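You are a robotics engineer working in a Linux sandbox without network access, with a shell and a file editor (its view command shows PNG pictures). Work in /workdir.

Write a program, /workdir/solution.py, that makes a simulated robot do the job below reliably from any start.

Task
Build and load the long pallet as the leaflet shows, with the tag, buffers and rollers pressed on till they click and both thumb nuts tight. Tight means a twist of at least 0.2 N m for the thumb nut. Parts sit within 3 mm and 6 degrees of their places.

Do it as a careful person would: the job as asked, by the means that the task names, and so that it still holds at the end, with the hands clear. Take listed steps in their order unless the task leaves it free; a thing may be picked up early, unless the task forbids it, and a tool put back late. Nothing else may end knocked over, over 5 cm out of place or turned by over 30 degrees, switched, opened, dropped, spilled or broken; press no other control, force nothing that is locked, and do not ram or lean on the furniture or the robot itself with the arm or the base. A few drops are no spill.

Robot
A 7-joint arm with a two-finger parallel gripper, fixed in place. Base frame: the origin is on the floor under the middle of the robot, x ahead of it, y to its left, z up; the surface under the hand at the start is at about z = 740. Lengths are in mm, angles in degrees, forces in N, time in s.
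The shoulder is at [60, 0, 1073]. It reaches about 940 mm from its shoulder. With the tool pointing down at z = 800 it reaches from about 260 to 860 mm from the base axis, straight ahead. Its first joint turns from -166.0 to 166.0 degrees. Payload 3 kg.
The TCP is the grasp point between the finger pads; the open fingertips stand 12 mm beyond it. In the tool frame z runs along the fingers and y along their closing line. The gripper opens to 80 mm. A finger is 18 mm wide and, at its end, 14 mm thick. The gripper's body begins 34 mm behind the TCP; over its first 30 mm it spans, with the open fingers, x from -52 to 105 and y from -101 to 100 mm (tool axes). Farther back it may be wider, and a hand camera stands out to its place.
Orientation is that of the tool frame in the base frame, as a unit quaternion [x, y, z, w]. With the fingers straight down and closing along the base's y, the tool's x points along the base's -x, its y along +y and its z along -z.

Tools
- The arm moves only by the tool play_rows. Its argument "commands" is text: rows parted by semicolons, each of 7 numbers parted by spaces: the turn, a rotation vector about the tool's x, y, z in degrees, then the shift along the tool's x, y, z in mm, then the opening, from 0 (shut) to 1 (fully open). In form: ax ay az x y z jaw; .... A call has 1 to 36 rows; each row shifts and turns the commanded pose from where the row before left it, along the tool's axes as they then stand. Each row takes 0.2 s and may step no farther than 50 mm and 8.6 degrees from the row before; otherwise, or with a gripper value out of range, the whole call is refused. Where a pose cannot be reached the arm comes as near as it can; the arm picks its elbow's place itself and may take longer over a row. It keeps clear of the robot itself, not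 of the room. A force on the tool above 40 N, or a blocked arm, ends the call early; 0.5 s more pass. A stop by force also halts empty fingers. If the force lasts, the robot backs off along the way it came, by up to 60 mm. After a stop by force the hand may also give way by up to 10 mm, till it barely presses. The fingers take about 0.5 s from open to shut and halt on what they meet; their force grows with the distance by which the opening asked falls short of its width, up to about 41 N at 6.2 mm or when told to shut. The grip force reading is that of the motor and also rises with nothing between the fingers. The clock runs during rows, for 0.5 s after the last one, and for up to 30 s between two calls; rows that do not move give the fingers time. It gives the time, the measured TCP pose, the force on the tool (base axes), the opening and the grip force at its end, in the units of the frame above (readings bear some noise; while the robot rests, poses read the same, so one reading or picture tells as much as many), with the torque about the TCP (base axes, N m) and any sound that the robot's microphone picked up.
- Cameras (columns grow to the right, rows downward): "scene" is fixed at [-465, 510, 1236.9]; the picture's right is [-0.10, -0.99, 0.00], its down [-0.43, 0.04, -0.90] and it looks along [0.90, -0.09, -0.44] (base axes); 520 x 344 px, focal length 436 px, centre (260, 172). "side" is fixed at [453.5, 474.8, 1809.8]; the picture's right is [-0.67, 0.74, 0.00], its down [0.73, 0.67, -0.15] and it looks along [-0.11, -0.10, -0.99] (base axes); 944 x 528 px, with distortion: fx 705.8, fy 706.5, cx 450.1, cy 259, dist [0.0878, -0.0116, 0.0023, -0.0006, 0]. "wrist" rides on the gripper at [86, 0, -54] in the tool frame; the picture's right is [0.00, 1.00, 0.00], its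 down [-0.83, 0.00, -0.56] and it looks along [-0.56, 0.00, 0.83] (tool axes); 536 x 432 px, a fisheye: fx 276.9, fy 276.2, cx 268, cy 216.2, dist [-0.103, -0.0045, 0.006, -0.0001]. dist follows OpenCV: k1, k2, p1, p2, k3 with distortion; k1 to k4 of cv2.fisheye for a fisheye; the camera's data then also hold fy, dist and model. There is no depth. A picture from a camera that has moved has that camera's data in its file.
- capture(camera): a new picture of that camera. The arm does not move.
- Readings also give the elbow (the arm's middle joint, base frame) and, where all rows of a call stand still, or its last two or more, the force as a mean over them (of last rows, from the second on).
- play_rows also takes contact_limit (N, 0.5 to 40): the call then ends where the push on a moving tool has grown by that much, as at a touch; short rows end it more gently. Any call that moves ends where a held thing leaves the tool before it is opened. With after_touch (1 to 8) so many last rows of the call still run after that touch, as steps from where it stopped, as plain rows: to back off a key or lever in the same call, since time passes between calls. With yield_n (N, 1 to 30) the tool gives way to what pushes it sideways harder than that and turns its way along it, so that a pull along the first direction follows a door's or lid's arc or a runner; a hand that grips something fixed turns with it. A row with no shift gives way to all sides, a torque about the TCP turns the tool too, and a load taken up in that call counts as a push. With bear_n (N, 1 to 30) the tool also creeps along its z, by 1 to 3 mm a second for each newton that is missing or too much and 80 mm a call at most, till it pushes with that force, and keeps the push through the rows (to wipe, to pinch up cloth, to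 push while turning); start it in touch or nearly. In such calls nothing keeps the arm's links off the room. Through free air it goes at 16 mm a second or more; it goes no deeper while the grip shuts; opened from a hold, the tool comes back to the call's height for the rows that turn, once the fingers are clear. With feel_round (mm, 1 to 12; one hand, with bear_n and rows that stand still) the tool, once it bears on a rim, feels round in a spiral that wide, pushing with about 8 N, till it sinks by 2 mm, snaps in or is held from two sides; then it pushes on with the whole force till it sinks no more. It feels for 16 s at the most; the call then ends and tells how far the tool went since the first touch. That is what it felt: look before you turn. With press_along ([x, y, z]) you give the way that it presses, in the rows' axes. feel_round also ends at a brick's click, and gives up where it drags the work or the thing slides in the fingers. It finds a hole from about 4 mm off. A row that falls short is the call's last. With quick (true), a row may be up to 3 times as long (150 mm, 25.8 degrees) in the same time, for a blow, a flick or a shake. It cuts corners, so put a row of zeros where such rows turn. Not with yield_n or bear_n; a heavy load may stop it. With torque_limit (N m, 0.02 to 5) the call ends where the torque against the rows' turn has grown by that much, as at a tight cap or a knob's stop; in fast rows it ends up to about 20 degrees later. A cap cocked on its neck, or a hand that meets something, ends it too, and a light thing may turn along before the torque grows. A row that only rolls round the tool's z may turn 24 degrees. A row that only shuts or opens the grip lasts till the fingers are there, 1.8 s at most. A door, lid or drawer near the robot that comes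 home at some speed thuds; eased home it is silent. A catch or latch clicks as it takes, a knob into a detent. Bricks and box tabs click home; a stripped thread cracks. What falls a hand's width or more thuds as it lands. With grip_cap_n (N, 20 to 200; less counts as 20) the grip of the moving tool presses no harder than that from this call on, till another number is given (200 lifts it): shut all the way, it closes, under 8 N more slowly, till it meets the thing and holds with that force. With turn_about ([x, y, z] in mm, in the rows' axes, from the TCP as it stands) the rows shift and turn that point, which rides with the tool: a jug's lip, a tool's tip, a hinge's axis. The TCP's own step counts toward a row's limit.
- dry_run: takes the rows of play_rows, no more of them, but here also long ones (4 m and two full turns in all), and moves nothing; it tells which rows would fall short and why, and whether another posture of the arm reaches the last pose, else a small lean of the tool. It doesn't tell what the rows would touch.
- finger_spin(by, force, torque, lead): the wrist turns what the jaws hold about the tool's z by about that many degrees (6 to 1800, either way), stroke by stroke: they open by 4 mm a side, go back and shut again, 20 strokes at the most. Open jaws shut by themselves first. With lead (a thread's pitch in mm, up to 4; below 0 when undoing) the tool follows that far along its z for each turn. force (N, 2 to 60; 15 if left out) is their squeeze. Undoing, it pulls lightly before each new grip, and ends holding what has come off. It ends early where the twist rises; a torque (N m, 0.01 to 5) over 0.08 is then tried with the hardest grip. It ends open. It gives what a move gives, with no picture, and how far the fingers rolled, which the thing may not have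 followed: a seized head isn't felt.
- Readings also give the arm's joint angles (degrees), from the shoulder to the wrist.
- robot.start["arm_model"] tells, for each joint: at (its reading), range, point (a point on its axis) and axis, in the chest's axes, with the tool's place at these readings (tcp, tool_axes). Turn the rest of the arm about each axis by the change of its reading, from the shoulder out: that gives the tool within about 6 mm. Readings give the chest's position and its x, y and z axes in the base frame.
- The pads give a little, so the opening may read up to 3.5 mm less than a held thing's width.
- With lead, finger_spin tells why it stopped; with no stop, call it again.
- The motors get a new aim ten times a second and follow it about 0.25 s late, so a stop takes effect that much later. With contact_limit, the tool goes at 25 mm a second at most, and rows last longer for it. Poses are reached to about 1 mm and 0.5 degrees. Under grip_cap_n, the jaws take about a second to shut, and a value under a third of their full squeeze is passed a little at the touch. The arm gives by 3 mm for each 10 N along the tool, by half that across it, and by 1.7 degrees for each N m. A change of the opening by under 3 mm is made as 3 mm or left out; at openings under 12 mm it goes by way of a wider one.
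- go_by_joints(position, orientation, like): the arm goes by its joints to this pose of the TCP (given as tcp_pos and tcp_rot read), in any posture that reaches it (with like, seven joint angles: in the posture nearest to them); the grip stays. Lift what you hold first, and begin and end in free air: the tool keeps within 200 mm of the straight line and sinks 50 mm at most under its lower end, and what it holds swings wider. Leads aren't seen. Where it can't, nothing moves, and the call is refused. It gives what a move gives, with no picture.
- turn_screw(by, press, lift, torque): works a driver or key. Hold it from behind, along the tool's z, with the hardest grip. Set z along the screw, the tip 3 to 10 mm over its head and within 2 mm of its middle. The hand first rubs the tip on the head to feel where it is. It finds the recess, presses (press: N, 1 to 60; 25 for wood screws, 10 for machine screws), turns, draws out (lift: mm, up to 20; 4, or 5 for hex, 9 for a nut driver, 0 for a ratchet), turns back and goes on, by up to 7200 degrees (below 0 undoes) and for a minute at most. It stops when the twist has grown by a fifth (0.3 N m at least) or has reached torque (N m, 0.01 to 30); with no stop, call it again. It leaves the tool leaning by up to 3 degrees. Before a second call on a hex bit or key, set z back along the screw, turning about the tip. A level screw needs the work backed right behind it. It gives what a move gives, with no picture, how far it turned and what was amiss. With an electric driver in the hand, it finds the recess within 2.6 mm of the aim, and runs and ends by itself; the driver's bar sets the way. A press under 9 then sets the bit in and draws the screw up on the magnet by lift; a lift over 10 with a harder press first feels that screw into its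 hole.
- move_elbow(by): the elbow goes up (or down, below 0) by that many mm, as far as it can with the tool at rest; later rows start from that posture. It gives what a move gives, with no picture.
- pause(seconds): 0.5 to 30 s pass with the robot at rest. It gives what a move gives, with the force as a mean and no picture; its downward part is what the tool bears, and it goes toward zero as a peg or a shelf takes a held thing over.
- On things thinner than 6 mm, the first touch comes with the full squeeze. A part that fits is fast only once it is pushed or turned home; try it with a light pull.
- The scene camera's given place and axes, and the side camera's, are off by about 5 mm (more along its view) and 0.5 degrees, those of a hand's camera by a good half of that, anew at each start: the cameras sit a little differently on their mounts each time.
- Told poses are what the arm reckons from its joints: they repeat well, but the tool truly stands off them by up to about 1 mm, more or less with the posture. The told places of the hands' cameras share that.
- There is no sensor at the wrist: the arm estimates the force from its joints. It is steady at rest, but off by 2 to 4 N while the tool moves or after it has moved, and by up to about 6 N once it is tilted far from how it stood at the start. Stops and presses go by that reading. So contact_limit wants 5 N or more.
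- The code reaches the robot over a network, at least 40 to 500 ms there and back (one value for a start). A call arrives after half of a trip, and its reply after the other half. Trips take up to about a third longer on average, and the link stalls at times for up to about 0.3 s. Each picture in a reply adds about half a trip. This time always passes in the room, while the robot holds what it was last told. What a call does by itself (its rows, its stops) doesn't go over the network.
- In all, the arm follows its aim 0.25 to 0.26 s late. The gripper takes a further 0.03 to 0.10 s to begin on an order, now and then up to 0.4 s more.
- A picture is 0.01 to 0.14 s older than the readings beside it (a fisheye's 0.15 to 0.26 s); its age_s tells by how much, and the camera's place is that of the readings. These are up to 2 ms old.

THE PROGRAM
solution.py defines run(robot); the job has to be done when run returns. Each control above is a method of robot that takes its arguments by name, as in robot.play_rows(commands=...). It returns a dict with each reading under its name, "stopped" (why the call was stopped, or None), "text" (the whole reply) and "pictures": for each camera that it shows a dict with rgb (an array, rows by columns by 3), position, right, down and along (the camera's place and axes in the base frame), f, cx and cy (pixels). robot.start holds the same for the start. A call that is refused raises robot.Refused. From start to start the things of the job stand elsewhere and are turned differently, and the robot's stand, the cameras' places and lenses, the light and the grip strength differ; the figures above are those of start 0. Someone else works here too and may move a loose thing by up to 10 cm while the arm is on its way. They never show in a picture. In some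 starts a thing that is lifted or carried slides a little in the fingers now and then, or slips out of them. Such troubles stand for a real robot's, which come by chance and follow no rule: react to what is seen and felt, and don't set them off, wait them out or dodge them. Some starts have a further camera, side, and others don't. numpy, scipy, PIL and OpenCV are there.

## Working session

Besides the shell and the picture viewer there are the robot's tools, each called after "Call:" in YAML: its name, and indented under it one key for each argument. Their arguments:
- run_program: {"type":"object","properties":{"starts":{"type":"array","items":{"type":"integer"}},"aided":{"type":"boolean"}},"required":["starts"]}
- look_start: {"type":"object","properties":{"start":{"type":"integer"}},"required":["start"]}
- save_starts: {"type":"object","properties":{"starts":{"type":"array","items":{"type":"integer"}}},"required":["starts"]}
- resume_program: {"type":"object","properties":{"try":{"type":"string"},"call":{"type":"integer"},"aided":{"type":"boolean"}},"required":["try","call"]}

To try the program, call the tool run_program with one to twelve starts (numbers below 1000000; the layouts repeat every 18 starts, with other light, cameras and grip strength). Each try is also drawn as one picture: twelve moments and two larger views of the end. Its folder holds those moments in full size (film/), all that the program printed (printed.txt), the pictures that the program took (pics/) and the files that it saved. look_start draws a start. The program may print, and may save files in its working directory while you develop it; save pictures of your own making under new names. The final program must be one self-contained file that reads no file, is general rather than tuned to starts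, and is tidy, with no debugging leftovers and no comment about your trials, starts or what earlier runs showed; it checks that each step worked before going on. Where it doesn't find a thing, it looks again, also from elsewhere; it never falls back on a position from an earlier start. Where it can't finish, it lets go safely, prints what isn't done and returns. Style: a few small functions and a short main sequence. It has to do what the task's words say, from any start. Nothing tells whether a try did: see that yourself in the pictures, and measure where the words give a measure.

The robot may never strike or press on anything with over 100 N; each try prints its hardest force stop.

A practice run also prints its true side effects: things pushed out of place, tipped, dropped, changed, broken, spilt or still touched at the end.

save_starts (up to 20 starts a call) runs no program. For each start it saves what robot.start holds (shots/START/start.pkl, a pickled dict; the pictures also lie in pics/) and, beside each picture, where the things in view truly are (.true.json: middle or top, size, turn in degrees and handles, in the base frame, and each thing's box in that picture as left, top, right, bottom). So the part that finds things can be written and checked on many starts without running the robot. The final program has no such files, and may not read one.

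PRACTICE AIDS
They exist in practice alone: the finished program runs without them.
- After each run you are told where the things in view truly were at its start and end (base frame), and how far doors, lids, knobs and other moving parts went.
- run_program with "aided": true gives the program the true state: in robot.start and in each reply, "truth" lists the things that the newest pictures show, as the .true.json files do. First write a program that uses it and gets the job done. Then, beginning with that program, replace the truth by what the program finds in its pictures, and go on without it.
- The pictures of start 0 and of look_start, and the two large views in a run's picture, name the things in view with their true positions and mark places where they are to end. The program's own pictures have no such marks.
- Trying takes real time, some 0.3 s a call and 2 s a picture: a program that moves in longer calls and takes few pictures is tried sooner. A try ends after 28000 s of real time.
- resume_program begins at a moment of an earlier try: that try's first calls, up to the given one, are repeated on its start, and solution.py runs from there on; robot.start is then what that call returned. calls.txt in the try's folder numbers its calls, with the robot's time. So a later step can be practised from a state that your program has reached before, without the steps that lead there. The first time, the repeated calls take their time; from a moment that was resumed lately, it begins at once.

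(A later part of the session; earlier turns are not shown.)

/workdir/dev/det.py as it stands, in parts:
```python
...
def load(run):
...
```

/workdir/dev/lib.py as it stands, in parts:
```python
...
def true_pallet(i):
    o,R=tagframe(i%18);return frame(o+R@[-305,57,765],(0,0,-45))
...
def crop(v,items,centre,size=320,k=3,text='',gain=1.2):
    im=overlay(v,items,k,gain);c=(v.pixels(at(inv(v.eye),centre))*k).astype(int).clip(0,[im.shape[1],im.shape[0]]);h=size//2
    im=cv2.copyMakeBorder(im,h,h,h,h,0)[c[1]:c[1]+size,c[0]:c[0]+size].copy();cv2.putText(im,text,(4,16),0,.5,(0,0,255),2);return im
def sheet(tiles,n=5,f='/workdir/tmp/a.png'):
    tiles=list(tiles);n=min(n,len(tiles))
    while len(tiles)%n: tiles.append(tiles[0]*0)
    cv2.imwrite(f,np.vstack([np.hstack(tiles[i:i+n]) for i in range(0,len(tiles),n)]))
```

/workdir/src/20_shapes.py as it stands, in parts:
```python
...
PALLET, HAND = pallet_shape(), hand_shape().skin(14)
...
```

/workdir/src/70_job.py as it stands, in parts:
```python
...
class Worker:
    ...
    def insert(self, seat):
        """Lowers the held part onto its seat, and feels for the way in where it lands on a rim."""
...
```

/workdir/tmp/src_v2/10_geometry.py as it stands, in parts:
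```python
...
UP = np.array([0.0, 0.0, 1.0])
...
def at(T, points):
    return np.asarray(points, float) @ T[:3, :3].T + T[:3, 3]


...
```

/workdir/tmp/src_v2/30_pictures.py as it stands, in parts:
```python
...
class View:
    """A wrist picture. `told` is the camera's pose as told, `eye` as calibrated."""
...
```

```bash
cd /workdir; for s in 57 58 62 64 66 67 71; do echo "== $s"; grep -E 'DONE|GAVE UP|DROP' runs/018_start$s/notes.txt | awk '{if($1=="DROP")printf "d "; else if($1=="DONE") printf "%s:%s ",$2,$NF; else printf "XX-%s ",$3}'; echo; grep -n 'sight pallet' runs/018_start$s/notes.txt | sed 's/[][]/ /g' | awk '{split($1,a,":"); d=sqrt($3*$3+$4*$4); printf "%s:%.1f ",a[1],d}' | cut -c1-600; echo; done
```

```text
== 57
d tag:4 d buffer:2 d XX-buffer d XX-roller d roller:2 d roller:2 roller:2 d XX-flag dowel:1 XX-dowel XX-nest XX-nest d XX-thumb XX-thumb d XX-blue XX-orange 
190:0.7 287:0.6 371:0.6 420:0.4 464:0.4 508:0.5 554:0.7 607:0.6 1082:1.1 1171:0.2 1203:1.8 1217:2.0 1220:1.9 1234:1.7 1298:1.0 1311:1.3 1314:1.2 1708:0.7 1740:1.3 1756:0.6 1767:1.3 1926:0.4 1929:0.5 1945:0.5 1948:0.5 1964:0.2 2130:0.8 2195:1.5 2209:1.8 2263:1.8 2277:1.9 2280:1.6 2294:1.9 2297:1.8 2361:0.9 2373:1.7 2376:2.0 2390:1.7 2393:1.9 2459:0.6 2475:1.8 2533:1.5 2547:1.8 2550:1.8 2563:1.9 2566:1.6 2633:2.2 2647:2.1 2650:1.8 2662:1.7 2665:1.6 2730:2.2 2744:1.5 2747:1.8 2758:1.8 2761:1.6 2829:0.8 2845:1.7 2901:0.4 2917:1.3 2975:1.2 2991:1.8 3045:1.1 3059:1.2 3113:1.2 3125:1.1 3128:0.9 3142:

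== 58
d XX-tag d XX-buffer XX-buffer d XX-roller roller:2 d XX-roller roller:2 d XX-flag d XX-dowel d XX-dowel nest:3 d XX-nest XX-thumb XX-thumb d XX-blue d orange:4 
141:0.4 555:0.8 569:0.8 580:0.1 645:0.3 659:0.3 670:0.5 734:0.5 746:0.6 759:0.2 825:0.6 841:0.4 857:0.5 860:0.8 927:0.3 941:0.5 953:0.3 1022:2.1 1071:1.7 1124:1.5 1178:1.5 1225:1.4 1276:1.3 1328:1.4 1796:1.4 2216:1.6 2699:1.0 2702:0.7 2723:0.5 2726:0.3 2739:1.0 2851:1.4 2867:1.4 2870:1.3 2903:1.2 2930:1.2 2944:1.1 2947:1.0 2975:1.1 2978:1.1 3103:1.3 3106:1.5 3109:1.5 3123:1.4 3136:1.4 3203:0.7 3408:1.2 3476:1.1 3509:0.6 3636:2.1 3650:1.5 3653:0.5 3667:0.5 3732:2.1 3746:0.7 3760:1.4 3763:1.5 3829:1.8 3843:0.5 3846:1.6 3857:1.4 3930:2.1 3941:1.9 3944:0.5 3958:0.7 3961:0.7 4026:0.7 4054:0.9 4057:

== 62
tag:1 buffer:1 d XX-buffer d XX-roller roller:2 d roller:5 d roller:4 d XX-flag d dowel:4 dowel:1 nest:1 nest:1 d XX-thumb d XX-thumb d 
50:0.4 84:0.5 194:0.4 245:0.1 293:0.3 348:0.8 399:0.9 846:0.3 1051:0.2 1268:0.6 1798:0.3 1827:0.3 1853:0.6 1878:0.1 2063:1.0 2066:0.8 2309:0.5 2482:0.7 

== 64
d tag:2 buffer:1 d XX-buffer roller:1 d XX-roller roller:2 roller:1 d XX-flag XX-dowel d XX-dowel nest:1 d XX-nest d XX-thumb XX-thumb d XX-blue XX-orange 
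99:0.0 135:0.5 235:0.7 286:0.7 336:0.8 385:0.8 433:1.2 487:0.3 913:0.4 939:0.8 1213:2.2 1248:3.0 1274:3.1 1307:3.1 1336:3.2 1364:2.9 1395:3.0 1398:2.9 1427:3.1 1430:3.0 1509:0.9 1536:3.4 1562:3.2 1586:3.2 1589:3.3 1621:3.1 1652:3.0 1687:0.5 2273:0.8 2303:0.7 2334:0.6 2347:0.7 2414:0.9 2483:0.9 2499:0.8 2512:1.0 2586:0.1 2602:0.5 2616:0.9 3117:0.9 3133:0.4 3146:0.3 3218:0.3 3234:0.1 3247:0.2 3311:0.5 3327:0.3 3342:0.3 3407:0.3 3420:0.4 3436:0.4 3502:0.2 3518:0.2 3531:0.2 3595:0.2 3608:0.4 3624:0.2 3691:0.3 3705:0.3 3721:0.5 

== 66
d tag:2 d buffer:3 buffer:1 roller:1 roller:1 roller:1 d roller:2 d flag:2 dowel:1 dowel:1 nest:1 d nest:2 thumb:1 thumb:1 d XX-blue 
100:0.6 204:0.1 232:0.7 262:0.4 289:0.4 314:0.2 394:0.6 481:0.3 508:0.3 538:0.2 568:0.1 649:0.2 676:0.2 739:0.2 

== 67
d tag:5 buffer:1 d XX-buffer roller:1 roller:1 roller:1 d roller:6 d XX-flag d 
177:0.3 215:0.0 313:0.1 365:0.1 411:0.1 459:0.2 507:0.4 563:0.6 587:0.3 615:0.5 894:0.4 

== 71
d tag:2 buffer:1 buffer:1 roller:1 roller:1 roller:1 roller:1 d flag:3 d dowel:2 dowel:1 nest:1 d nest:2 thumb:1 thumb:1 blue:1 orange:1 
100:0.3 135:0.4 163:0.5 191:0.8 221:0.4 246:0.9 272:0.2 365:0.1 458:0.5 493:0.4 520:0.6 605:0.3 635:0.3 694:0.3 757:0.6 785:0.2 
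```

```bash
cd /workdir; show(){ grep -nv '^ #' runs/018_start$1/notes.txt | awk -F: -v a=$2 -v b=$3 '$1>=a&&$1<=b' | grep -v -E 'sight pallet|recovered' | cut -c1-150; }; grep -n -E 'GAVE|DROP' runs/018_start57/notes.txt | head -8; show 57 287 700
```

```text
44:DROP tag 17 of 20
232:DROP buffer 4 of 17
316:DROP buffer 8 of 13
643:GAVE UP buffer
661:DROP roller 13 of 17
1011:GAVE UP roller
1029:DROP roller 6 of 13
1109:DROP roller 11 of 16
292:lined [ 0.7 -0.4 15.8] lean 9
294:I buffer push6 [ 0.6 -0.4 12.3]
296:I buffer push7 [ 0.7 -0.4 12.3]
298:I buffer FEEL2 [-0.4 -0.1 -0.4]
301:DONE buffer 2
303:plan buffer (122, 0, 0) cost 0.1 lean 0 wound 10 open 30 at [ 192.3 -130.    -8.2] tilt 0
306:examined [ 0.06 -0.16  0.  ] tilt 0
308:plan buffer (122, 0, 0) cost 0.0 lean 0 wound 10 open 30 at [ 192.5 -130.1   -8.2] tilt 0
316:DROP buffer 8 of 13
317:TROUBLE in line_up dropped
348:spots buffer [[180.0, -36.0, -9.0], [-144.0, 4.0, -9.0], [-118.0, -4.0, 26.0], [-218.0, -72.0, 7.0]]
355:IDENT buffer at [175.  -41.5  -8.8] tilt 0 q 0.75
357:plan buffer (122, 0, 0) cost 1.5 lean 0 wound 6 open 50 at [175.  -41.5  -8.8] tilt 0
360:examined [-0.21 -0.03 -0.09] tilt 0
362:plan buffer (122, 0, 0) cost 0.5 lean 0 wound 6 open 50 at [174.9 -41.7  -8.9] tilt 0
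376:lined [ 0.  -0.3 15.5] lean 0
378:I buffer push6 [ 0.5 -0.3 -0.8]
380:I buffer push22 [ 0.5 -0.3 -0.8]
386:sits buffer
391:PRESS buffer 28 clicks 2
395:sits buffer
400:PRESS buffer 34 clicks 2
404:sits buffer
406:plan buffer (122, 0, 0) cost 0.0 lean 0 wound -51 open 30 at [122.   0.   9.] tilt 0
409:examined [ 0.31  0.35 -0.1 ] tilt 0
411:plan buffer (122, 0, 0) cost 0.0 lean 0 wound -51 open 30 at [122.    0.5   8.9] tilt 0
422:lined [-0.1  0.  15.5] lean 0
424:I buffer push6 [-0.5 -0.2 -0.5]
426:I buffer push22 [-0.5 -0.2 -0.5]
432:sits buffer
436:PRESS buffer 28 clicks 2
440:sits buffer
447:PRESS buffer 34 clicks 2
451:sits buffer
453:plan buffer (122, 0, 0) cost 0.0 lean 0 wound -51 open 30 at [122.   0.   9.] tilt 0
456:examined [ 0.26  0.82 -0.17] tilt 0
458:plan buffer (122, 0, 0) cost 0.0 lean 0 wound -51 open 30 at [121.6   0.8   8.8] tilt 0
466:lined [-0.2 -0.3 15. ] lean 0
468:I buffer push6 [-0.2 -0.4 -0.8]
470:I buffer push22 [-0.1 -0.3 -0.8]
476:sits buffer
483:PRESS buffer 28 clicks 2
487:sits buffer
491:PRESS buffer 34 clicks 2
495:sits buffer
497:plan buffer (122, 0, 0) cost 0.0 lean 0 wound -51 open 30 at [122.   0.   9.] tilt 0
500:examined [ 0.68  0.57 -0.01] tilt 0
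502:plan buffer (122, 0, 0) cost 0.0 lean 0 wound -51 open 30 at [122.1   0.9   9. ] tilt 0
510:lined [ 0.2 -0.2 15.5] lean 0
512:I buffer push6 [-0.2 -0.   0. ]
514:I buffer push22 [-0.3 -0.1  0. ]
520:sits buffer
526:PRESS buffer 28 clicks 2
530:sits buffer
534:PRESS buffer 34 clicks 2
538:sits buffer
540:plan buffer (122, 0, 0) cost 0.0 lean 0 wound -51 open 30 at [122.   0.   9.] tilt 0
543:examined [ 0.11  1.04 -0.07] tilt 0
545:plan buffer (122, 0, 0) cost 0.0 lean 0 wound -51 open 30 at [121.3   0.8   8.9] tilt 0
557:lined [-0.1  0.3 15.5] lean 0
559:I buffer push6 [-0.3 -0.1 11.4]
561:I buffer push7 [-0.4 -0.2 11.1]
563:I buffer FEEL2 [ 0.1 -0.4 -0.2]
565:I buffer push22 [ 0.  -0.4 -0.4]
571:sits buffer
578:PRESS buffer 28 clicks 2
582:sits buffer
589:PRESS buffer 34 clicks 2
593:sits buffer
595:plan buffer (122, 0, 0) cost 0.0 lean 0 wound -51 open 30 at [122.   0.   9.] tilt 0
598:examined [ 0.21  0.85 -0.11] tilt 0
600:plan buffer (122, 0, 0) cost 0.0 lean 0 wound -51 open 30 at [121.5   0.7   8.9] tilt 0
610:lined [-0.  -0.3 16.1] lean 0
612:I buffer push6 [-0.2 -0.4  0.1]
614:I buffer push22 [-0.2 -0.4 -0.1]
620:sits buffer
627:PRESS buffer 28 clicks 2
631:sits buffer
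638:PRESS buffer 34 clicks 2
642:sits buffer
643:GAVE UP buffer
648:plan roller (-114, 50, 2) cost 0.1 lean 0 wound -45 open 36 at [ 145.7 -125.9  -10.2] tilt 0
651:examined [0.01 0.39 0.  ] tilt 0
653:plan roller (-114, 50, 2) cost 0.0 lean 0 wound -42 open 36 at [ 145.4 -125.6  -10.2] tilt 0
661:DROP roller 13 of 17
662:TROUBLE in line_up dropped
693:spots roller [[120.0, 2.0, 7.0], [-78.0, 26.0, 7.0], [-102.0, -18.0, 7.0], [170.0, -142.0, -10.0]]
700:IDENT roller at [121.    5.3  16.5] tilt 55 q 0.33
```

```bash
cd /workdir; cat > tmp/slim.py <<'E'
# strip pictures from big logs -> log_slim.pkl (pictures are read from pics/ instead)
import pickle,sys,glob,os
for s in sys.argv[1:]:
    d='/workdir/runs/018_start%s'%s
    try: log=pickle.load(open(d+'/log.pkl','rb'))
    except Exception as e: print(s,e); continue
    print(s,len(log),sum(bool(x[2].get('pictures')) for x in log),len(os.listdir(d+'/pics')))
    out=[(n,k,{a:b for a,b in r.items() if a!='pictures'}) for n,k,r in log]
    pickle.dump(out,open(d+'/slim.pkl','wb')); del log
E
python3 tmp/slim.py 57 58 64 66 71; ls runs/018_start57/pics | head -8; ls runs/018_start57/pics | tail -3; ls runs/018_start62/pics | wc -l; grep -c capture runs/018_start62/calls.txt; cat runs/018_start62/pics/$(ls runs/018_start62/pics | sed -n 11p) | head -c 700
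```

```text
57 4074 1313 2630
58 Ran out of input
64 Ran out of input
66 1015 319 642
71 619 149 302
000_scene.json
000_scene.png
000_side.json
000_side.png
000_wrist.json
000_wrist.png
001_wrist.json
001_wrist.png
995_wrist.png
998_wrist.json
998_wrist.png
1536
765
{"position": [335.1, 422.0, 1026.9], "right": [-0.8377, 0.5461, -0.0031], "down": [0.449, 0.692, 0.5653], "along": [0.3107, 0.4722, -0.8249], "f": 276.9, "cx": 268.0, "cy": 216.2, "fy": 276.2, "dist": [-0.103, -0.0045, 0.006, -0.0001], "model": "fisheye", "age_s": 0.18}
```

```bash
cd /workdir; cat > tmp/tr.py <<'E'
import sys; sys.path.insert(0,'/workdir/dev')
from lib import *
def tr(s,name,calls):
    log=pickle.load(open('/workdir/runs/018_start%s/slim.pkl'%s,'rb'));P=true_pallet(s);last=None
    for c in calls:
        T=log[c][2].get('truth')
        if not T: continue
        o=[(t['name'],at(inv(P),t['centre']).round(0).tolist(),t.get('tilt'),t.get('turn')) for t in T if name in t['name']]
        if o and o!=last: print(c,o)
        last=o or last
if __name__=='__main__':
    log=pickle.load(open('/workdir/runs/018_start57/slim.pkl','rb'))
    print([t for t in log[0][2]['truth'] if 'buffer' in t['name']][:1])
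    tr(int(sys.argv[1]),sys.argv[2],range(int(sys.argv[3]),int(sys.argv[4])))
E
sed -n '300,390p' runs/018_start57/notes.txt | grep '^ #' | sed -n '1p;$p' | cut -c1-60; python3 tmp/tr.py 57 buffer 270 350
```

```text
 #252 play 4  t 445.9 [253.3, 623.7, 822.4] F [0.2, 0.8, -0.
 #325 play 4  t 571.9 [426.2, 450.7, 829.9] F [-0.3, -1.7, -
[{'name': 'end buffer', 'centre': [532.0, 482.0, 757.0], 'size': [16.0, 36.0, 18.0], 'yaw': -127.0, 'tilt': 0, 'foot_top_z': [748.0, 766.0]}]
270 [('end buffer', [-123.0, 0.0, 10.0], 0, None), ('end buffer', [175.0, -41.0, -8.0], 180, None)]
308 [('end buffer', [-123.0, 0.0, 10.0], 0, None), ('end buffer', [174.0, -42.0, -7.0], 179, None)]
309 [('end buffer', [-123.0, 0.0, 10.0], 0, None), ('end buffer', [122.0, 0.0, 35.0], 179, None)]
311 [('end buffer', [-123.0, 0.0, 10.0], 0, None), ('end buffer', [122.0, 0.0, 26.0], 179, None)]
312 [('end buffer', [-123.0, 0.0, 10.0], 0, None), ('end buffer', [121.0, 1.0, 26.0], 179, None)]
313 [('end buffer', [-123.0, 0.0, 10.0], 0, None), ('end buffer', [121.0, -0.0, 26.0], 179, None)]
314 [('end buffer', [-123.0, 0.0, 10.0], 0, None), ('end buffer', [121.0, 1.0, 26.0], 179, None)]
315 [('end buffer', [-123.0, 0.0, 10.0], 0, None), ('end buffer', [122.0, 0.0, 10.0], 179, None)]
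317 [('end buffer', [-123.0, 0.0, 10.0], 0, None), ('end buffer', [122.0, 0.0, 9.0], 180, None)]
345 [('end buffer', [-123.0, 0.0, 10.0], 0, None), ('end buffer', [122.0, 0.0, 10.0], 180, None)]
346 [('end buffer', [-123.0, 0.0, 10.0], 0, None), ('end buffer', [121.0, 1.0, 34.0], 180, None)]
348 [('end buffer', [-123.0, 0.0, 10.0], 0, None), ('end buffer', [121.0, 1.0, 26.0], 180, None)]
349 [('end buffer', [-123.0, 0.0, 10.0], 0, None), ('end buffer', [121.0, 1.0, 10.0], 180, None)]
```

```bash
cd /workdir; cat > tmp/tr2.py <<'E'
import sys,re; sys.path.insert(0,'/workdir/dev')
from lib import *
s=int(sys.argv[1]);log=pickle.load(open('/workdir/runs/018_start%s/slim.pkl'%s,'rb'));P=true_pallet(s)
c=0;state={}
def near(c,name):
    out={}
    for k in range(c,max(c-4,0),-1):
        T=log[k][2].get('truth') or []
        o=[t for t in T if name in t['name']]
        if o: return ' '.join('%s/%d'%(at(inv(P),t['centre']).round(0).astype(int).tolist(),t['tilt']) for t in o)
for l in open('/workdir/runs/018_start%s/notes.txt'%s):
    m=re.match(r' #(\d+)',l)
    if m: c=int(m[1]);continue
    if c>int(sys.argv[3]): break
    if c<int(sys.argv[2]): continue
    m=re.match(r'(DONE|GAVE UP|IDENT|DROP|ASTRAY) (\w+)',l)
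    if m and m[2]!='None': print(c,l.strip()[:70],'::',near(c,m[2]) if m[1]!='DROP' else '')
    elif re.match('TROUBLE|SET|IDENT',l) and 'dropped' not in l: print(c,l.strip()[:110])
E
python3 tmp/tr2.py 57 0 1500 | cut -c1-220
```

```text
39 DROP tag 17 of 20 :: 
74 IDENT tag at [-95.4   0.8   4.6] tilt 44 q 0.63 :: [-96, 2, 5]/43
74 TROUBLE in choose no way was found to take it
111 IDENT tag at [-94.9   0.7   3.1] tilt 156 q 0.43 :: [-96, 2, 5]/43
120 TROUBLE in pick the fingers did not close on it
155 IDENT tag at [-94.7   0.    4.5] tilt 43 q 0.53 :: [-95, 1, 5]/41
185 DONE tag 4 :: [-95, 0, 2]/0
196 DROP buffer 4 of 17 :: 
233 IDENT buffer at [138.5  86.2  -8.6] tilt 0 q 0.80 :: [139, 87, -8]/0 [191, -130, -8]/0
252 DONE buffer 2 :: [-123, 0, 10]/0 [191, -130, -8]/0
263 DROP buffer 8 of 13 :: 
298 IDENT buffer at [175.  -41.5  -8.8] tilt 0 q 0.75 :: [-123, 0, 10]/0 [175, -41, -8]/180
511 GAVE UP buffer :: [-123, 0, 10]/0 [121, 1, 9]/180
524 DROP roller 13 of 17 :: 
559 IDENT roller at [121.    5.3  16.5] tilt 55 q 0.33 :: [157, -22, -10]/0 [239, 89, -10]/0 [-84, 29, 7]/0 [196, 60, -10]/0
568 TROUBLE in pick the fingers met something on their way down
603 IDENT roller at [119.    2.9  12.6] tilt 73 q 0.33 :: [157, -22, -10]/0 [239, 89, -10]/0 [-84, 29, 7]/0 [196, 60, -10]/0
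610 TROUBLE in pick the fingers met something on their way down
646 IDENT roller at [119.5   3.4  13.1] tilt 72 q 0.33 :: [157, -22, -10]/0 [239, 89, -10]/0 [-84, 29, 7]/0 [196, 60, -10]/0
649 TROUBLE in approach it was not where it had been seen
686 IDENT roller at [120.5   6.5  16.8] tilt 73 q 0.35 :: [157, -22, -10]/0 [239, 89, -10]/0 [-84, 29, 7]/0 [196, 60, -10]/0
701 TROUBLE in pick the fingers did not close on it
738 IDENT roller at [120.8 -12.1  15.8] tilt 63 q 0.34 :: [157, -22, -10]/0 [239, 89, -10]/0 [-83, 29, 7]/0 [196, 60, -10]/0
745 TROUBLE in pick the fingers met something on their way down
780 IDENT roller at [121.7 -15.6   9.4] tilt 88 q 0.32 :: [157, -22, -10]/0 [239, 89, -10]/0 [-83, 29, 7]/0 [196, 60, -10]/0
783 TROUBLE in approach it was not where it had been seen
820 IDENT roller at [125.1 -10.4  11.8] tilt 60 q 0.32 :: [157, -22, -10]/0 [239, 89, -10]/0 [-83, 29, 7]/0 [196, 60, -10]/0
826 IDENT roller at [-83.1  27.5   7.1] tilt 0 q 0.76 :: [157, -22, -10]/0 [239, 89, -10]/0 [-83, 29, 7]/0 [196, 60, -10]/0
826 GAVE UP roller :: [157, -22, -10]/0 [239, 89, -10]/0 [-83, 29, 7]/0 [196, 60, -10]/0
839 DROP roller 6 of 13 :: 
891 DONE roller 2 :: [157, -22, -10]/0 [239, 89, -10]/0 [0, 36, 7]/0 [115, 44, 10]/0
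902 DROP roller 11 of 16 :: 
937 IDENT roller at [120.9 -11.8  16.4] tilt 63 q 0.35 :: [-63, -44, 7]/0 [239, 89, -10]/0 [0, 36, 7]/0 [115, 44, 10]/0
943 IDENT roller at [ 0.4 35.2  7. ] tilt 0 q 0.64 :: [-63, -44, 7]/0 [239, 89, -10]/0 [0, 36, 7]/0 [115, 44, 10]/0
966 DONE roller 2 :: [-63, -44, 7]/0 [239, 89, -10]/0 [-115, -50, 10]/0 [115, 44, 10]/0
1002 TROUBLE in insert it did not go onto its seat
1008 SET DOWN at [239.9  30.9  -8.6]
1066 DONE roller 2 :: [-63, -44, 7]/0 [112, -56, 10]/0 [-116, -51, 10]/0 [115, 44, 10]/0
1077 DROP flag 11 of 18 :: 
1112 IDENT flag at [127.   -4.8   8.5] tilt 89 q 0.42 :: [70, -80, 3]/0
1119 TROUBLE in pick the fingers met something on their way down
1154 IDENT flag at [116.2  -7.9   8. ] tilt 89 q 0.47 :: [70, -80, 3]/0
1165 TROUBLE in pick the fingers met something on their way down
1200 IDENT flag at [116.4  -7.8   8.1] tilt 89 q 0.47 :: [70, -80, 3]/0
1213 TROUBLE in pick the fingers met something on their way down
1250 IDENT flag at [120.6  -3.5   8.7] tilt 92 q 0.38 :: [70, -80, 3]/0
1250 TROUBLE in choose no way was found to take it
1285 IDENT flag at [126.9  -4.6   8.5] tilt 89 q 0.48 :: [70, -80, 3]/0
1292 TROUBLE in pick the fingers met something on their way down
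1327 IDENT flag at [116.3  -8.3   8.1] tilt 89 q 0.48 :: [70, -80, 3]/0
1341 TROUBLE in pick the fingers met something on their way down
1376 IDENT flag at [127.2  -4.3   8.6] tilt 89 q 0.47 :: [70, -80, 3]/0
1376 GAVE UP flag :: [70, -80, 3]/0
1398 DONE dowel 1 :: [-61, 28, 8]/0 [239, -56, 0]/0
1433 TROUBLE in insert it did not go onto its seat
1439 SET DOWN at [280.4 -74.7  -0.5]
1475 IDENT dowel at [113.4  -7.8  10.1] tilt 89 q 0.43 :: [-61, 28, 8]/0 [280, -73, 0]/0
1475 TROUBLE in choose no way was found to take it
```

```bash
cd /workdir; cat > dev/story.py <<'E'
import sys,re,glob
f=glob.glob('/workdir/runs/%s*/notes.txt'%sys.argv[1])[0];a,b=int(sys.argv[2]),int(sys.argv[3]);c=0;out=''
pat=sys.argv[4] if len(sys.argv)>4 else 'DONE|GAVE|IDENT|DROP|ASTRAY|TROUBLE|SET|PRESS|SPIN|WRING|plan .* MOVE|.*SHIFTED|PALLET'
for l in open(f):
    m=re.match(r' #(\d+)',l)
    if m: c=int(m[1]);continue
    if a<=c<=b and re.match(pat,l) and 'line_up dropped' not in l:
        l=re.sub(r'\s+',' ',l.strip()).replace('TROUBLE in ','!').replace('[ ','[').replace(' ]',']')
        print('%d %s'%(c,l[:100]),end='\n' if re.match('DONE|GAVE',l) else ' | ')
print()
E
for s in 62 67; do echo "== $s"; python3 dev/story.py 018_start$s 0 1500; done
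```

```text
== 62
59 PRESS tag 28 clicks 1 | 59 DONE tag 1
86 PRESS buffer 28 clicks 2 | 86 DONE buffer 1
100 DROP buffer 10 of 12 | 135 IDENT buffer at [97.4 -5.8 8.] tilt 88 q 0.72 | 136 plan buffer MOVE cost 7.1 lean 28 wound 24 open 50 at [97.4 -5.8 8.] tilt 88 | 139 plan buffer MOVE cost 4.2 lean 24 wound 24 open 50 at [96.5 -5.3 7.7] tilt 89 | 147 SET DOWN at [139.4 -120.2 -8.1] | 172 PRESS buffer 28 clicks 2 | 181 PRESS buffer 34 clicks 2 | 208 PRESS buffer 28 clicks 2 | 217 PRESS buffer 34 clicks 2 | 249 PRESS buffer 28 clicks 2 | 258 PRESS buffer 34 clicks 2 | 288 PRESS buffer 28 clicks 2 | 297 PRESS buffer 34 clicks 2 | 326 PRESS buffer 28 clicks 2 | 335 PRESS buffer 34 clicks 2 | 338 GAVE UP buffer
351 DROP roller 9 of 11 | 386 IDENT roller at [119.4 1.9 11.9] tilt 70 q 0.39 | 395 !pick the fingers met something on their way down | 430 IDENT roller at [119.7 2.6 11.4] tilt 70 q 0.40 | 437 !pick the fingers met something on their way down | 472 IDENT roller at [121.5 -7.7 15.3] tilt 66 q 0.38 | 478 !pick the fingers met something on their way down | 513 IDENT roller at [119.8 2.1 11.5] tilt 68 q 0.38 | 522 !pick the fingers met something on their way down | 557 IDENT roller at [119.7 -9.9 11.5] tilt 68 q 0.38 | 558 plan roller MOVE cost 9.1 lean 26 wound -145 open 26 at [119.7 -9.9 11.5] tilt 68 | 561 plan roller MOVE cost 6.8 lean 26 wound -145 open 30 at [119.9 -8.5 11.5] tilt 68 | 564 !pick the fingers met something on their way down | 599 IDENT roller at [119.5 -9.8 11.3] tilt 67 q 0.37 | 600 plan roller MOVE cost 10.4 lean 32 wound -137 open 26 at [119.5 -9.8 11.3] tilt 67 | 602 !approach it was not where it had been seen | 637 IDENT roller at [120. 2.1 11.5] tilt 70 q 0.38 | 637 GAVE UP roller
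648 !pick the fingers met something on their way down | 697 DONE roller 2
708 DROP roller 9 of 13 | 743 IDENT roller at [119.6 2.2 11.4] tilt 67 q 0.37 | 746 !approach it was not where it had been seen | 781 IDENT roller at [119.5 2.5 10.9] tilt 67 q 0.37 | 787 IDENT roller at [-104.9 -74.3 -7.2] tilt 89 q 0.68 | 788 plan roller MOVE cost 7.0 lean 34 wound -68 open 36 at [-104.9 -74.3 -7.2] tilt 89 | 790 !choose no way was found to take it | 825 IDENT roller at [119.2 -5.6 11.] tilt 66 q 0.36 | 833 IDENT roller at [-105. -74.5 -7.3] tilt 89 q 0.73 | 834 plan roller MOVE cost 6.9 lean 34 wound -68 open 36 at [-105. -74.5 -7.3] tilt 89 | 837 plan roller MOVE cost 6.6 lean 34 wound -68 open 36 at [-105.1 -75.1 -7.] tilt 89 | 848 SET DOWN at [-159.2 -105.2 -9.3] | 868 DONE roller 5
879 DROP roller 14 of 16 | 914 IDENT roller at [119.8 1.9 12.] tilt 71 q 0.39 | 920 IDENT roller at [79.6 -36.4 10.5] tilt 89 q 0.65 | 920 !choose no way was found to take it | 959 IDENT roller at [119.5 1.9 11.6] tilt 67 q 0.36 | 965 IDENT roller at [79.6 -36.4 10.3] tilt 89 q 0.72 | 965 !choose no way was found to take it | 1000 IDENT roller at [121.8 -10.7 9.1] tilt 81 q 0.39 | 1006 IDENT roller at [79.5 -36.3 10.6] tilt 89 q 0.72 | 1014 IDENT None | 1020 IDENT None | 1056 DONE roller 4
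1067 DROP flag 15 of 18 | 1102 IDENT flag at [116.7 -3.2 7.9] tilt 89 q 0.43 | 1103 plan flag MOVE cost 1.9 lean 0 wound -47 open 19 at [116.7 -3.2 7.9] tilt 89 | 1106 plan flag MOVE cost 1.4 lean 0 wound -47 open 19 at [116.9 -2.3 7.9] tilt 89 | 1110 !pick the fingers met something on their way down | 1145 IDENT flag at [116.8 -3.1 8.1] tilt 89 q 0.46 | 1146 plan flag MOVE cost 1.9 lean 1 wound -46 open 19 at [116.8 -3.1 8.1] tilt 89 | 1149 plan flag MOVE cost 1.4 lean 1 wound -47 open 19 at [116.8 -2.2 8.2] tilt 89 | 1154 !pick the fingers met something on their way down | 1189 IDENT flag at [116.7 -3.1 8.] tilt 89 q 0.42 | 1190 plan flag MOVE cost 1.9 lean 0 wound -46 open 19 at [116.7 -3.1 8.] tilt 89 | 1193 plan flag MOVE cost 1.4 lean 0 wound -47 open 19 at [116.9 -2.2 8.] tilt 89 | 1197 !pick the fingers met something on their way down | 1232 IDENT flag at [116.7 -3. 8.3] tilt 88 q 0.46 | 1233 plan flag MOVE cost 1.9 lean 1 wound -47 open 19 at [116.7 -3. 8.3] tilt 88 | 1236 plan flag MOVE cost 1.4 lean 1 wound -47 open 19 at [116.7 -2.3 8.3] tilt 89 | 1241 !pick the fingers met something on their way down | 1276 IDENT flag at [116.7 -2.8 7.9] tilt 89 q 0.45 | 1277 plan flag MOVE cost 1.9 lean 0 wound -47 open 19 at [116.7 -2.8 7.9] tilt 89 | 1280 plan flag MOVE cost 1.4 lean 0 wound -47 open 19 at [116.9 -2.2 7.9] tilt 89 | 1285 !pick the fingers met something on their way down | 1320 IDENT flag at [116.7 -2.9 8.] tilt 89 q 0.45 | 1321 plan flag MOVE cost 1.9 lean 0 wound -47 open 19 at [116.7 -2.9 8.] tilt 89 | 1324 plan flag MOVE cost 1.4 lean 0 wound -47 open 19 at [116.9 -1.9 8.] tilt 89 | 1327 !pick the fingers met something on their way down | 1363 IDENT flag at [127.2 -3.1 8.6] tilt 89 q 0.44 | 1363 GAVE UP flag
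1376 DROP dowel 13 of 17 | 1411 IDENT dowel at [114.2 -2.7 9.6] tilt 89 q 0.42 | 1411 !choose no way was found to take it | 1446 IDENT dowel at [114.3 -2.5 9.4] tilt 89 q 0.41 | 1446 !choose no way was found to take it | 1481 IDENT dowel at [114.2 -2.8 9.7] tilt 89 q 0.38 | 1487 IDENT dowel at [-37.9 23.5 17.1] tilt 0 q 0.53 | 
== 67
42 DROP tag 8 of 20 | 77 IDENT tag at [151.9 -35.7 -7.7] tilt 179 q 0.61 | 78 plan tag MOVE cost 3.0 lean 19 wound -129 open 34 at [151.9 -35.7 -7.7] tilt 179 | 81 plan tag MOVE cost 4.5 lean 24 wound -127 open 34 at [151.8 -35.6 -7.7] tilt 179 | 92 SET DOWN at [300.7 -46.6 -6.5] | 92 !choose no way was found to take it | 127 IDENT tag at [304.6 -46.7 -7.8] tilt 95 q 0.49 | 128 plan tag MOVE cost 9.6 lean 55 wound -114 open 34 at [304.6 -46.7 -7.8] tilt 95 | 131 plan tag MOVE cost 9.5 lean 55 wound -115 open 34 at [304.6 -46.4 -7.8] tilt 95 | 142 SET DOWN at [280.9 -30.7 -7.2] | 168 PRESS tag 28 clicks 1 | 168 DONE tag 5
186 DONE buffer 1
195 DROP buffer 8 of 11 | 232 IDENT buffer at [162.5 -3.5 -9.6] tilt 89 q 0.65 | 233 plan buffer MOVE cost 7.4 lean 24 wound 41 open 50 at [162.5 -3.5 -9.6] tilt 89 | 236 plan buffer MOVE cost 6.8 lean 24 wound 40 open 50 at [161.4 -3.2 -9.8] tilt 89 | 247 SET DOWN at [139.7 -120.8 -8.] | 275 PRESS buffer 28 clicks 2 | 284 PRESS buffer 34 clicks 2 | 308 PRESS buffer 28 clicks 2 | 317 PRESS buffer 34 clicks 2 | 347 PRESS buffer 28 clicks 2 | 353 PRESS buffer 34 clicks 2 | 381 PRESS buffer 28 clicks 2 | 390 PRESS buffer 34 clicks 2 | 418 PRESS buffer 28 clicks 2 | 427 PRESS buffer 34 clicks 2 | 430 GAVE UP buffer
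450 DONE roller 1
468 DONE roller 1
488 DONE roller 1
499 DROP roller 7 of 9 | 534 IDENT roller at [118.9 4.4 11.1] tilt 67 q 0.39 | 543 !pick the fingers met something on their way down | 581 IDENT roller at [119.8 4.3 11.5] tilt 70 q 0.37 | 582 plan roller MOVE cost 5.6 lean 25 wound -132 open 36 at [119.8 4.3 11.5] tilt 70 | 585 plan roller MOVE cost 6.4 lean 24 wound -132 open 36 at [117.9 5. 11.3] tilt 69 | 590 !pick the fingers met something on their way down | 625 IDENT roller at [119.7 10.7 10.6] tilt 69 q 0.36 | 625 !choose no way was found to take it | 662 IDENT roller at [119.8 4.5 11.1] tilt 69 q 0.35 | 663 plan roller MOVE cost 6.1 lean 14 wound -126 open 30 at [119.8 4.5 11.1] tilt 69 | 665 !approach it was not where it had been seen | 700 IDENT roller at [119.7 4.7 11.1] tilt 69 q 0.38 | 706 IDENT roller at [114.3 -49.4 10.4] tilt 0 q 0.62 | 727 DONE roller 6
738 DROP flag 24 of 28 | 773 IDENT flag at [116.7 -1.4 7.9] tilt 89 q 0.47 | 783 !pick the fingers met something on their way down | 818 IDENT flag at [122.9 2.3 13.5] tilt 90 q 0.48 | 819 plan flag MOVE cost 4.1 lean 9 wound -41 open 33 at [122.9 2.3 13.5] tilt 90 | 822 plan flag MOVE cost 3.5 lean 9 wound -41 open 33 at [123.3 3.1 13.6] tilt 89 | 834 !set_down the arm did not get through (it fell short) | 835 !recover the part slipped out of the fingers | 870 IDENT flag at [141.9 9.2 -5.3] tilt 89 q 0.43 | 870 !choose no way was found to take it | 905 IDENT flag at [144.7 10. -8.8] tilt 89 q 0.32 | 905 !choose no way was found to take it | 942 IDENT flag at [141.8 8.5 -4.9] tilt 89 q 0.38 | 948 IDENT flag at [130.6 0.7 12.3] tilt 90 q 0.40 | 949 plan flag MOVE cost 4.0 lean 8 wound -40 open 33 at [130.6 0.7 12.3] tilt 90 | 952 plan flag MOVE cost 3.5 lean 8 wound -42 open 33 at [129. 3.2 12.3] tilt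 90 | 963 !set_down the arm did not get through (it fell short) | 964 !recover the part slipped out of the fingers | 999 IDENT flag at [156.8 9.6 -10.6] tilt 90 q 0.37 | 999 !choose no way was found to take it | 1034 IDENT flag at [155.8 8.7 -8.4] tilt 90 q 0.42 | 1040 IDENT None | 1046 IDENT None | 1052 IDENT flag at [4.5 -61.2 9.6] tilt 89 q 0.52 | 1052 GAVE UP flag
1064 DROP dowel 13 of 17 | 1099 IDENT dowel at [4. -60.6 4.3] tilt 89 q 0.33 | 1100 plan dowel MOVE cost 1.2 lean 0 wound 38 open 22 at [4. -60.6 4.3] tilt 89 | 1103 plan dowel MOVE cost 0.0 lean 0 wound 37 open 22 at [4.6 -61.8 4.3] tilt 89 | 1112 SET DOWN at [0.2 -105.3 -12.9] | 
```

```bash
cd /workdir; python3 dev/story.py 018_start66 0 1500; grep -n 'DROP blue' runs/018_start66/notes.txt; awk '/DROP blue/{f=1} f' runs/018_start66/notes.txt | grep -v capture | sed -n '16,52p' | cut -c1-190; echo; python3 dev/story.py 018_start58 0 520
```

```text
43 DROP tag 16 of 20 | 78 IDENT tag at [-77.5 -2.6 10.4] tilt 1 q 0.58 | 101 PRESS tag 28 clicks 1 | 101 DONE tag 2
109 DROP buffer 17 of 20 | 144 IDENT buffer at [-163. 0.4 -9.7] tilt 89 q 0.68 | 145 plan buffer MOVE cost 4.0 lean 19 wound 28 open 50 at [-163. 0.4 -9.7] tilt 89 | 148 plan buffer MOVE cost 3.0 lean 19 wound 28 open 50 at [-163.2 0.2 -9.9] tilt 89 | 157 SET DOWN at [-39.4 -119.5 -6.9] | 177 DONE buffer 3
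198 DONE buffer 1
215 DONE roller 1
234 DONE roller 1
252 DONE roller 1
263 DROP roller 9 of 13 | 298 IDENT roller at [101.9 -33.4 7.1] tilt 0 q 0.69 | 318 DONE roller 2
329 DROP flag 14 of 18 | 364 IDENT None | 370 IDENT flag at [-13.5 -64.7 19.1] tilt 0 q 0.57 | 387 DONE flag 2
409 DONE dowel 1
431 DONE dowel 1
453 DONE nest block 1
461 DROP nest block 13 of 16 | 496 IDENT nest block at [1.6 -28.7 33.1] tilt 0 q 0.52 | 515 DONE nest block 2
537 DONE thumb nut 1
544 SPIN (1070.0, False) | 552 SPIN (1070.0, False) | 557 SPIN (771.0, False) | 561 WRING True | 587 DONE thumb nut 1
591 SPIN (1080.0, False) | 599 SPIN (1080.0, False) | 607 SPIN (779.0, False) | 611 WRING True | 628 DROP blue strip 13 of 16 | 663 IDENT blue strip at [-3.6 26.2 25.] tilt 179 q 0.69 | 669 IDENT None | 685 !approach it was not found | 720 IDENT blue strip at [-3.6 26.1 24.8] tilt 179 q 0.72 | 726 IDENT None | 744 !approach it was not found | 779 IDENT blue strip at [-3.6 26.1 24.8] tilt 179 q 0.66 | 785 IDENT None | 801 !approach it was not found | 836 IDENT blue strip at [-3.6 25.9 24.9] tilt 179 q 0.72 | 842 IDENT blue strip at [-4.1 20.6 24.] tilt 3 q 0.30 | 848 IDENT None | 866 !approach it was not found | 902 IDENT blue strip at [-3.6 26.2 24.7] tilt 179 q 0.65 | 908 IDENT blue strip at [4.6 5.1 25.2] tilt 8 q 0.36 | 917 !pick the fingers met something on their way down | 952 IDENT blue strip at [-4.9 22.4 24.9] tilt 179 q 0.67 | 958 IDENT blue strip at [-27.9 21.3 26.1] tilt 172 q 0.43 | 959 plan blue strip MOVE cost 2.1 lean 19 wound -133 open 44 at [-27.9 21.3 26.1] tilt 172 | 962 plan blue strip MOVE cost 2.5 lean 25 wound -132 open 44 at [-27.9 21.3 26.2] tilt 173 | 972 !set_down the arm did not get through (stopped in row 2: the force on the tool passed its limit at 4 | 978 !set_down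 the arm did not get through (it fell short) | 986 !set_down the arm did not get through (it fell short) | 994 !set_down the arm did not get through (it fell short) | 1002 !set_down the arm did not get through (it fell short) | 1010 !set_down the arm did not get through (it fell short) | 1010 GAVE UP blue strip

803:DROP blue strip 13 of 16
 #652 play 6  t 1656.6 [494.9, 435.3, 859.3] F [1.4, -0.2, 1.5] w 80.0  
 #654 play 14  t 1661.2 [474.1, 463.3, 855.0] F [-0.5, -0.1, 0.2] w 80.0  
 #656 play 10  t 1665.0 [435.9, 423.9, 854.4] F [-1.1, -0.1, 1.3] w 80.0  
spots blue strip [[22.0, 22.0, 20.0], [-38.0, -38.0, 20.0]]
 #658 play 3  t 1668.9 [497.2, 460.3, 842.0] F [-1.1, -1.2, 1.5] w 80.0  
 #660 play 15  t 1674.0 [512.0, 480.8, 842.4] F [-0.3, -1.0, 0.2] w 80.0  
 #662 play 15  t 1678.8 [525.8, 460.9, 842.1] F [-1.2, -0.9, 1.5] w 80.0  
IDENT blue strip at [-3.6 26.2 25. ] tilt 179 q 0.69
 #664 play 29  t 1692.9 [414.3, 459.2, 842.5] F [1.0, -0.1, 2.1] w 80.0  
 #666 play 15  t 1697.7 [425.4, 480.8, 841.8] F [-0.1, -1.0, 1.9] w 80.0  
 #668 play 15  t 1702.5 [441.9, 462.5, 841.8] F [0.0, -2.0, 1.5] w 80.0  
IDENT None
 #670 play 11  t 1713.4 [632.2, 193.8, 935.8] F [-0.7, -0.3, 1.7] w 80.0  
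 #672 play 5  t 1716.2 [533.5, 292.3, 936.3] F [0.2, 0.4, 2.4] w 80.0  
 #674 play 5  t 1718.9 [413.5, 412.8, 936.7] F [0.6, -0.8, 1.0] w 80.0  
 #676 play 5  t 1721.7 [293.9, 533.1, 937.0] F [0.2, 0.5, 1.7] w 80.0  
 #678 play 5  t 1724.5 [174.0, 653.9, 937.6] F [-2.0, -1.0, 0.6] w 80.0  
 #680 play 5  t 1727.2 [302.0, 709.9, 937.7] F [-0.7, -2.3, -0.2] w 80.0  
 #682 play 7  t 1730.5 [478.4, 532.1, 937.1] F [-0.1, -0.8, 1.7] w 80.0  
 #684 play 7  t 1734.0 [662.1, 348.1, 936.4] F [-1.2, -0.8, 2.4] w 80.0  
STOCK ora(-249,-75)0.46 LACKS 
TROUBLE in approach it was not found
 #686 play 4  t 1737.9 [661.6, 346.4, 971.5] F [-0.9, -1.9, 0.2] w 80.0  
recovered
 #687 play 6  t 1740.1 [683.0, 142.5, 937.0] F [-1.3, -1.2, 0.7] w 80.0  
 #689 play 5  t 1742.9 [582.9, 241.7, 936.7] F [0.0, -1.9, 1.4] w 80.0  
 #691 play 5  t 1745.8 [463.5, 363.3, 938.4] F [0.3, -1.7, 1.7] w 80.0  
 #693 play 5  t 1748.5 [343.3, 482.6, 938.0] F [0.5, -0.4, -0.3] w 80.0  
 #695 play 5  t 1751.4 [223.4, 604.3, 938.9] F [-0.8, -1.1, -0.1] w 80.0  
 #697 play 5  t 1754.2 [350.9, 659.6, 939.0] F [0.1, -1.1, 0.7] w 80.0  
 #699 play 7  t 1757.4 [527.9, 482.0, 938.0] F [-0.7, -2.2, 1.2] w 80.0  
 #701 play 7  t 1761.6 [710.8, 297.7, 936.6] F [-0.8, 0.5, -0.2] w 80.0  
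 #703 play 11  t 1765.7 [474.2, 463.7, 854.6] F [0.6, -2.9, 2.0] w 80.0  
 #705 play 13  t 1770.1 [445.1, 483.8, 859.3] F [-1.8, 0.6, 1.1] w 80.0  
 #707 play 6  t 1773.0 [469.9, 460.6, 849.3] F [-1.9, 0.6, 0.4] w 80.0  
 #709 play 6  t 1776.0 [494.6, 435.0, 859.4] F [0.0, -0.4, 2.5] w 80.0  
 #711 play 14  t 1780.5 [473.3, 463.4, 854.3] F [-0.4, -0.6, -1.7] w 80.0  

42 DROP tag 18 of 20 | 77 IDENT tag at [-93.6 -0.3 3.3] tilt 127 q 0.54 | 77 !choose no way was found to take it | 112 IDENT tag at [-94. -0.6 3.7] tilt 49 q 0.54 | 145 PRESS tag 28 clicks 0 | 148 ASTRAY tag [-1.04 0.58 1.57] tilt 10 | 151 !approach it was not where it had been seen | 186 IDENT tag at [-93.3 0.4 1.1] tilt 163 q 0.37 | 192 IDENT None | 198 IDENT None | 204 IDENT None | 223 !choose no way was found to take it | 258 IDENT tag at [-94.1 0.4 3.1] tilt 59 q 0.40 | 264 IDENT None | 270 IDENT None | 276 IDENT tag at [314.8 -181. 8.7] tilt 112 q 0.32 | 277 plan tag MOVE cost 7.0 lean 42 wound 60 open 34 at [314.8 -181. 8.7] tilt 112 | 279 !approach it was not where it had been seen | 318 IDENT tag at [-94.6 0.1 3.7] tilt 128 q 0.49 | 324 IDENT None | 332 IDENT tag at [366.7 62.4 -20.4] tilt 116 q 0.40 | 332 !choose no way was found to take it | 367 IDENT tag at [-94.5 -0.1 4.9] tilt 51 q 0.53 | 373 IDENT None | 379 IDENT None | 387 IDENT None | 405 GAVE UP tag
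418 DROP buffer 7 of 20 | 455 IDENT buffer at [121.1 -117.4 -8.9] tilt 89 q 0.65 | 456 plan buffer MOVE cost 6.1 lean 29 wound 32 open 50 at [121.1 -117.4 -8.9] tilt 89 | 459 plan buffer MOVE cost 4.9 lean 29 wound 32 open 50 at [119.9 -117. -8.9] tilt 89 | 467 SET DOWN at [-20.5 -119.4 -9.2] | 501 !insert it did not go onto its seat | 507 SET DOWN at [260. 29.9 -7.7] | 
```

```bash
cd /workdir; cat > dev/pic.py <<'E'
import sys,glob,json; sys.path.insert(0,'/workdir/dev')
from lib import *
def raw(run,c):
    f=glob.glob('/workdir/runs/%s*/pics/%03d_wrist.png'%(run,c))[0];p=json.load(open(f[:-3]+'json'));p['rgb']=cv2.imread(f)[:,:,::-1];return p
def tile(run,c,pos,size=300,k=4,gain=1.3):
    v=View(raw(run,c));v.rgb=raw(run,c)['rgb'].astype(np.float32);s=int(run.split('start')[1]);return crop(v,[],at(true_pallet(s),pos),size,k,'%s %d'%(run[-2:],c),gain)
if __name__=='__main__':
    T=[]
    for a in sys.argv[1:]:
        run,cs,pos=a.split(':');T+=[tile(run,int(c),eval(pos)) for c in cs.split(',')]
    sheet(T,4)
E
grep -B8 -m1 'IDENT buffer at \[175' runs/018_start57/notes.txt | grep capture; grep -A6 -m1 'IDENT buffer at \[175' runs/018_start57/notes.txt | grep capture;  grep -B8 -m1 'IDENT buffer at \[138' runs/018_start57/notes.txt | grep capture;  grep -B8 -m1 'IDENT tag' runs/018_start58/notes.txt | grep capture
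```

```text
 #292 capture
 #294 capture
 #296 capture
 #298 capture
 #301 capture
 #227 capture
 #229 capture
 #231 capture
 #233 capture
 #71 capture
 #73 capture
 #75 capture
 #77 capture
```

```bash
cd /workdir; python3 dev/pic.py '018_start57:294,296,301:(175,-41,-8)' '018_start57:229:(139,87,-8)' '018_start66:659,661:(-3,26,25)' '018_start58:73,75:(-94,0,3)' '018_start58:77:(-94,0,3)' '018_start67:73,75:(152,-36,-8)' '018_start67:125:(304,-46,-8)'
```

```text
Traceback (most recent call last):
  File "/workdir/dev/pic.py", line 10, in <module>
    run,cs,pos=a.split(':');T+=[tile(run,int(c),eval(pos)) for c in cs.split(',')]
                                ~~~~^^^^^^^^^^^^^^^^^^^^^^
  File "/workdir/dev/pic.py", line 6, in tile
    v=View(raw(run,c));v.rgb=raw(run,c)['rgb'].astype(np.float32);s=int(run.split('start')[1]);return crop(v,[],at(true_pallet(s),pos),size,k,'%s %d'%(run[-2:],c),gain)
           ~~~^^^^^^^
  File "/workdir/dev/pic.py", line 4, in raw
    f=glob.glob('/workdir/runs/%s*/pics/%03d_wrist.png'%(run,c))[0];p=json.load(open(f[:-3]+'json'));p['rgb']=cv2.imread(f)[:,:,::-1];return p
      ~~~~~~~~~~~~~~~~~~~~~~~~~~~~~~~~~~~~~~~~~~~~~~~~~~~~~~~~~~^^^
IndexError: list index out of range
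```

View /workdir/tmp/a.png

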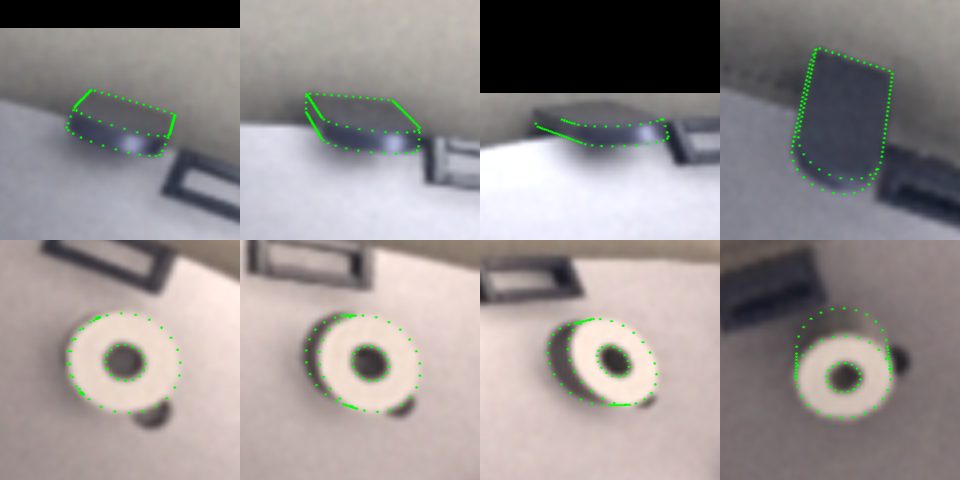

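```bash
cd /workdir; ls runs/018_start57/pics | grep png | sort -n | sed -n '1,12p;100,104p' | tr '\n' ' '; grep capture runs/018_start57/notes.txt | sed -n '1,9p;97,101p' | tr '\n' ' '; grep capture runs/018_start57/calls.txt | sed -n '1,4p;97,101p'; grep -c capture runs/018_start57/calls.txt
```

```text
000_scene.png 000_side.png 000_wrist.png 001_wrist.png 003_wrist.png 006_wrist.png 009_wrist.png 011_wrist.png 014_wrist.png 016_wrist.png 019_wrist.png 022_wrist.png 310_wrist.png 312_wrist.png 314_wrist.png 316_wrist.png 318_wrist.png  #1 capture  #3 capture  #5 capture  #7 capture  #9 capture  #11 capture  #13 capture  #15 capture  #17 capture  #270 capture  #272 capture  #274 capture  #276 capture  #278 capture 1 0.2 s capture
3 5.1 s capture
5 9.4 s capture
7 13.8 s capture
270 471.3 s capture
272 473.8 s capture
274 476.3 s capture
276 478.7 s capture
278 481.7 s capture
1312
```

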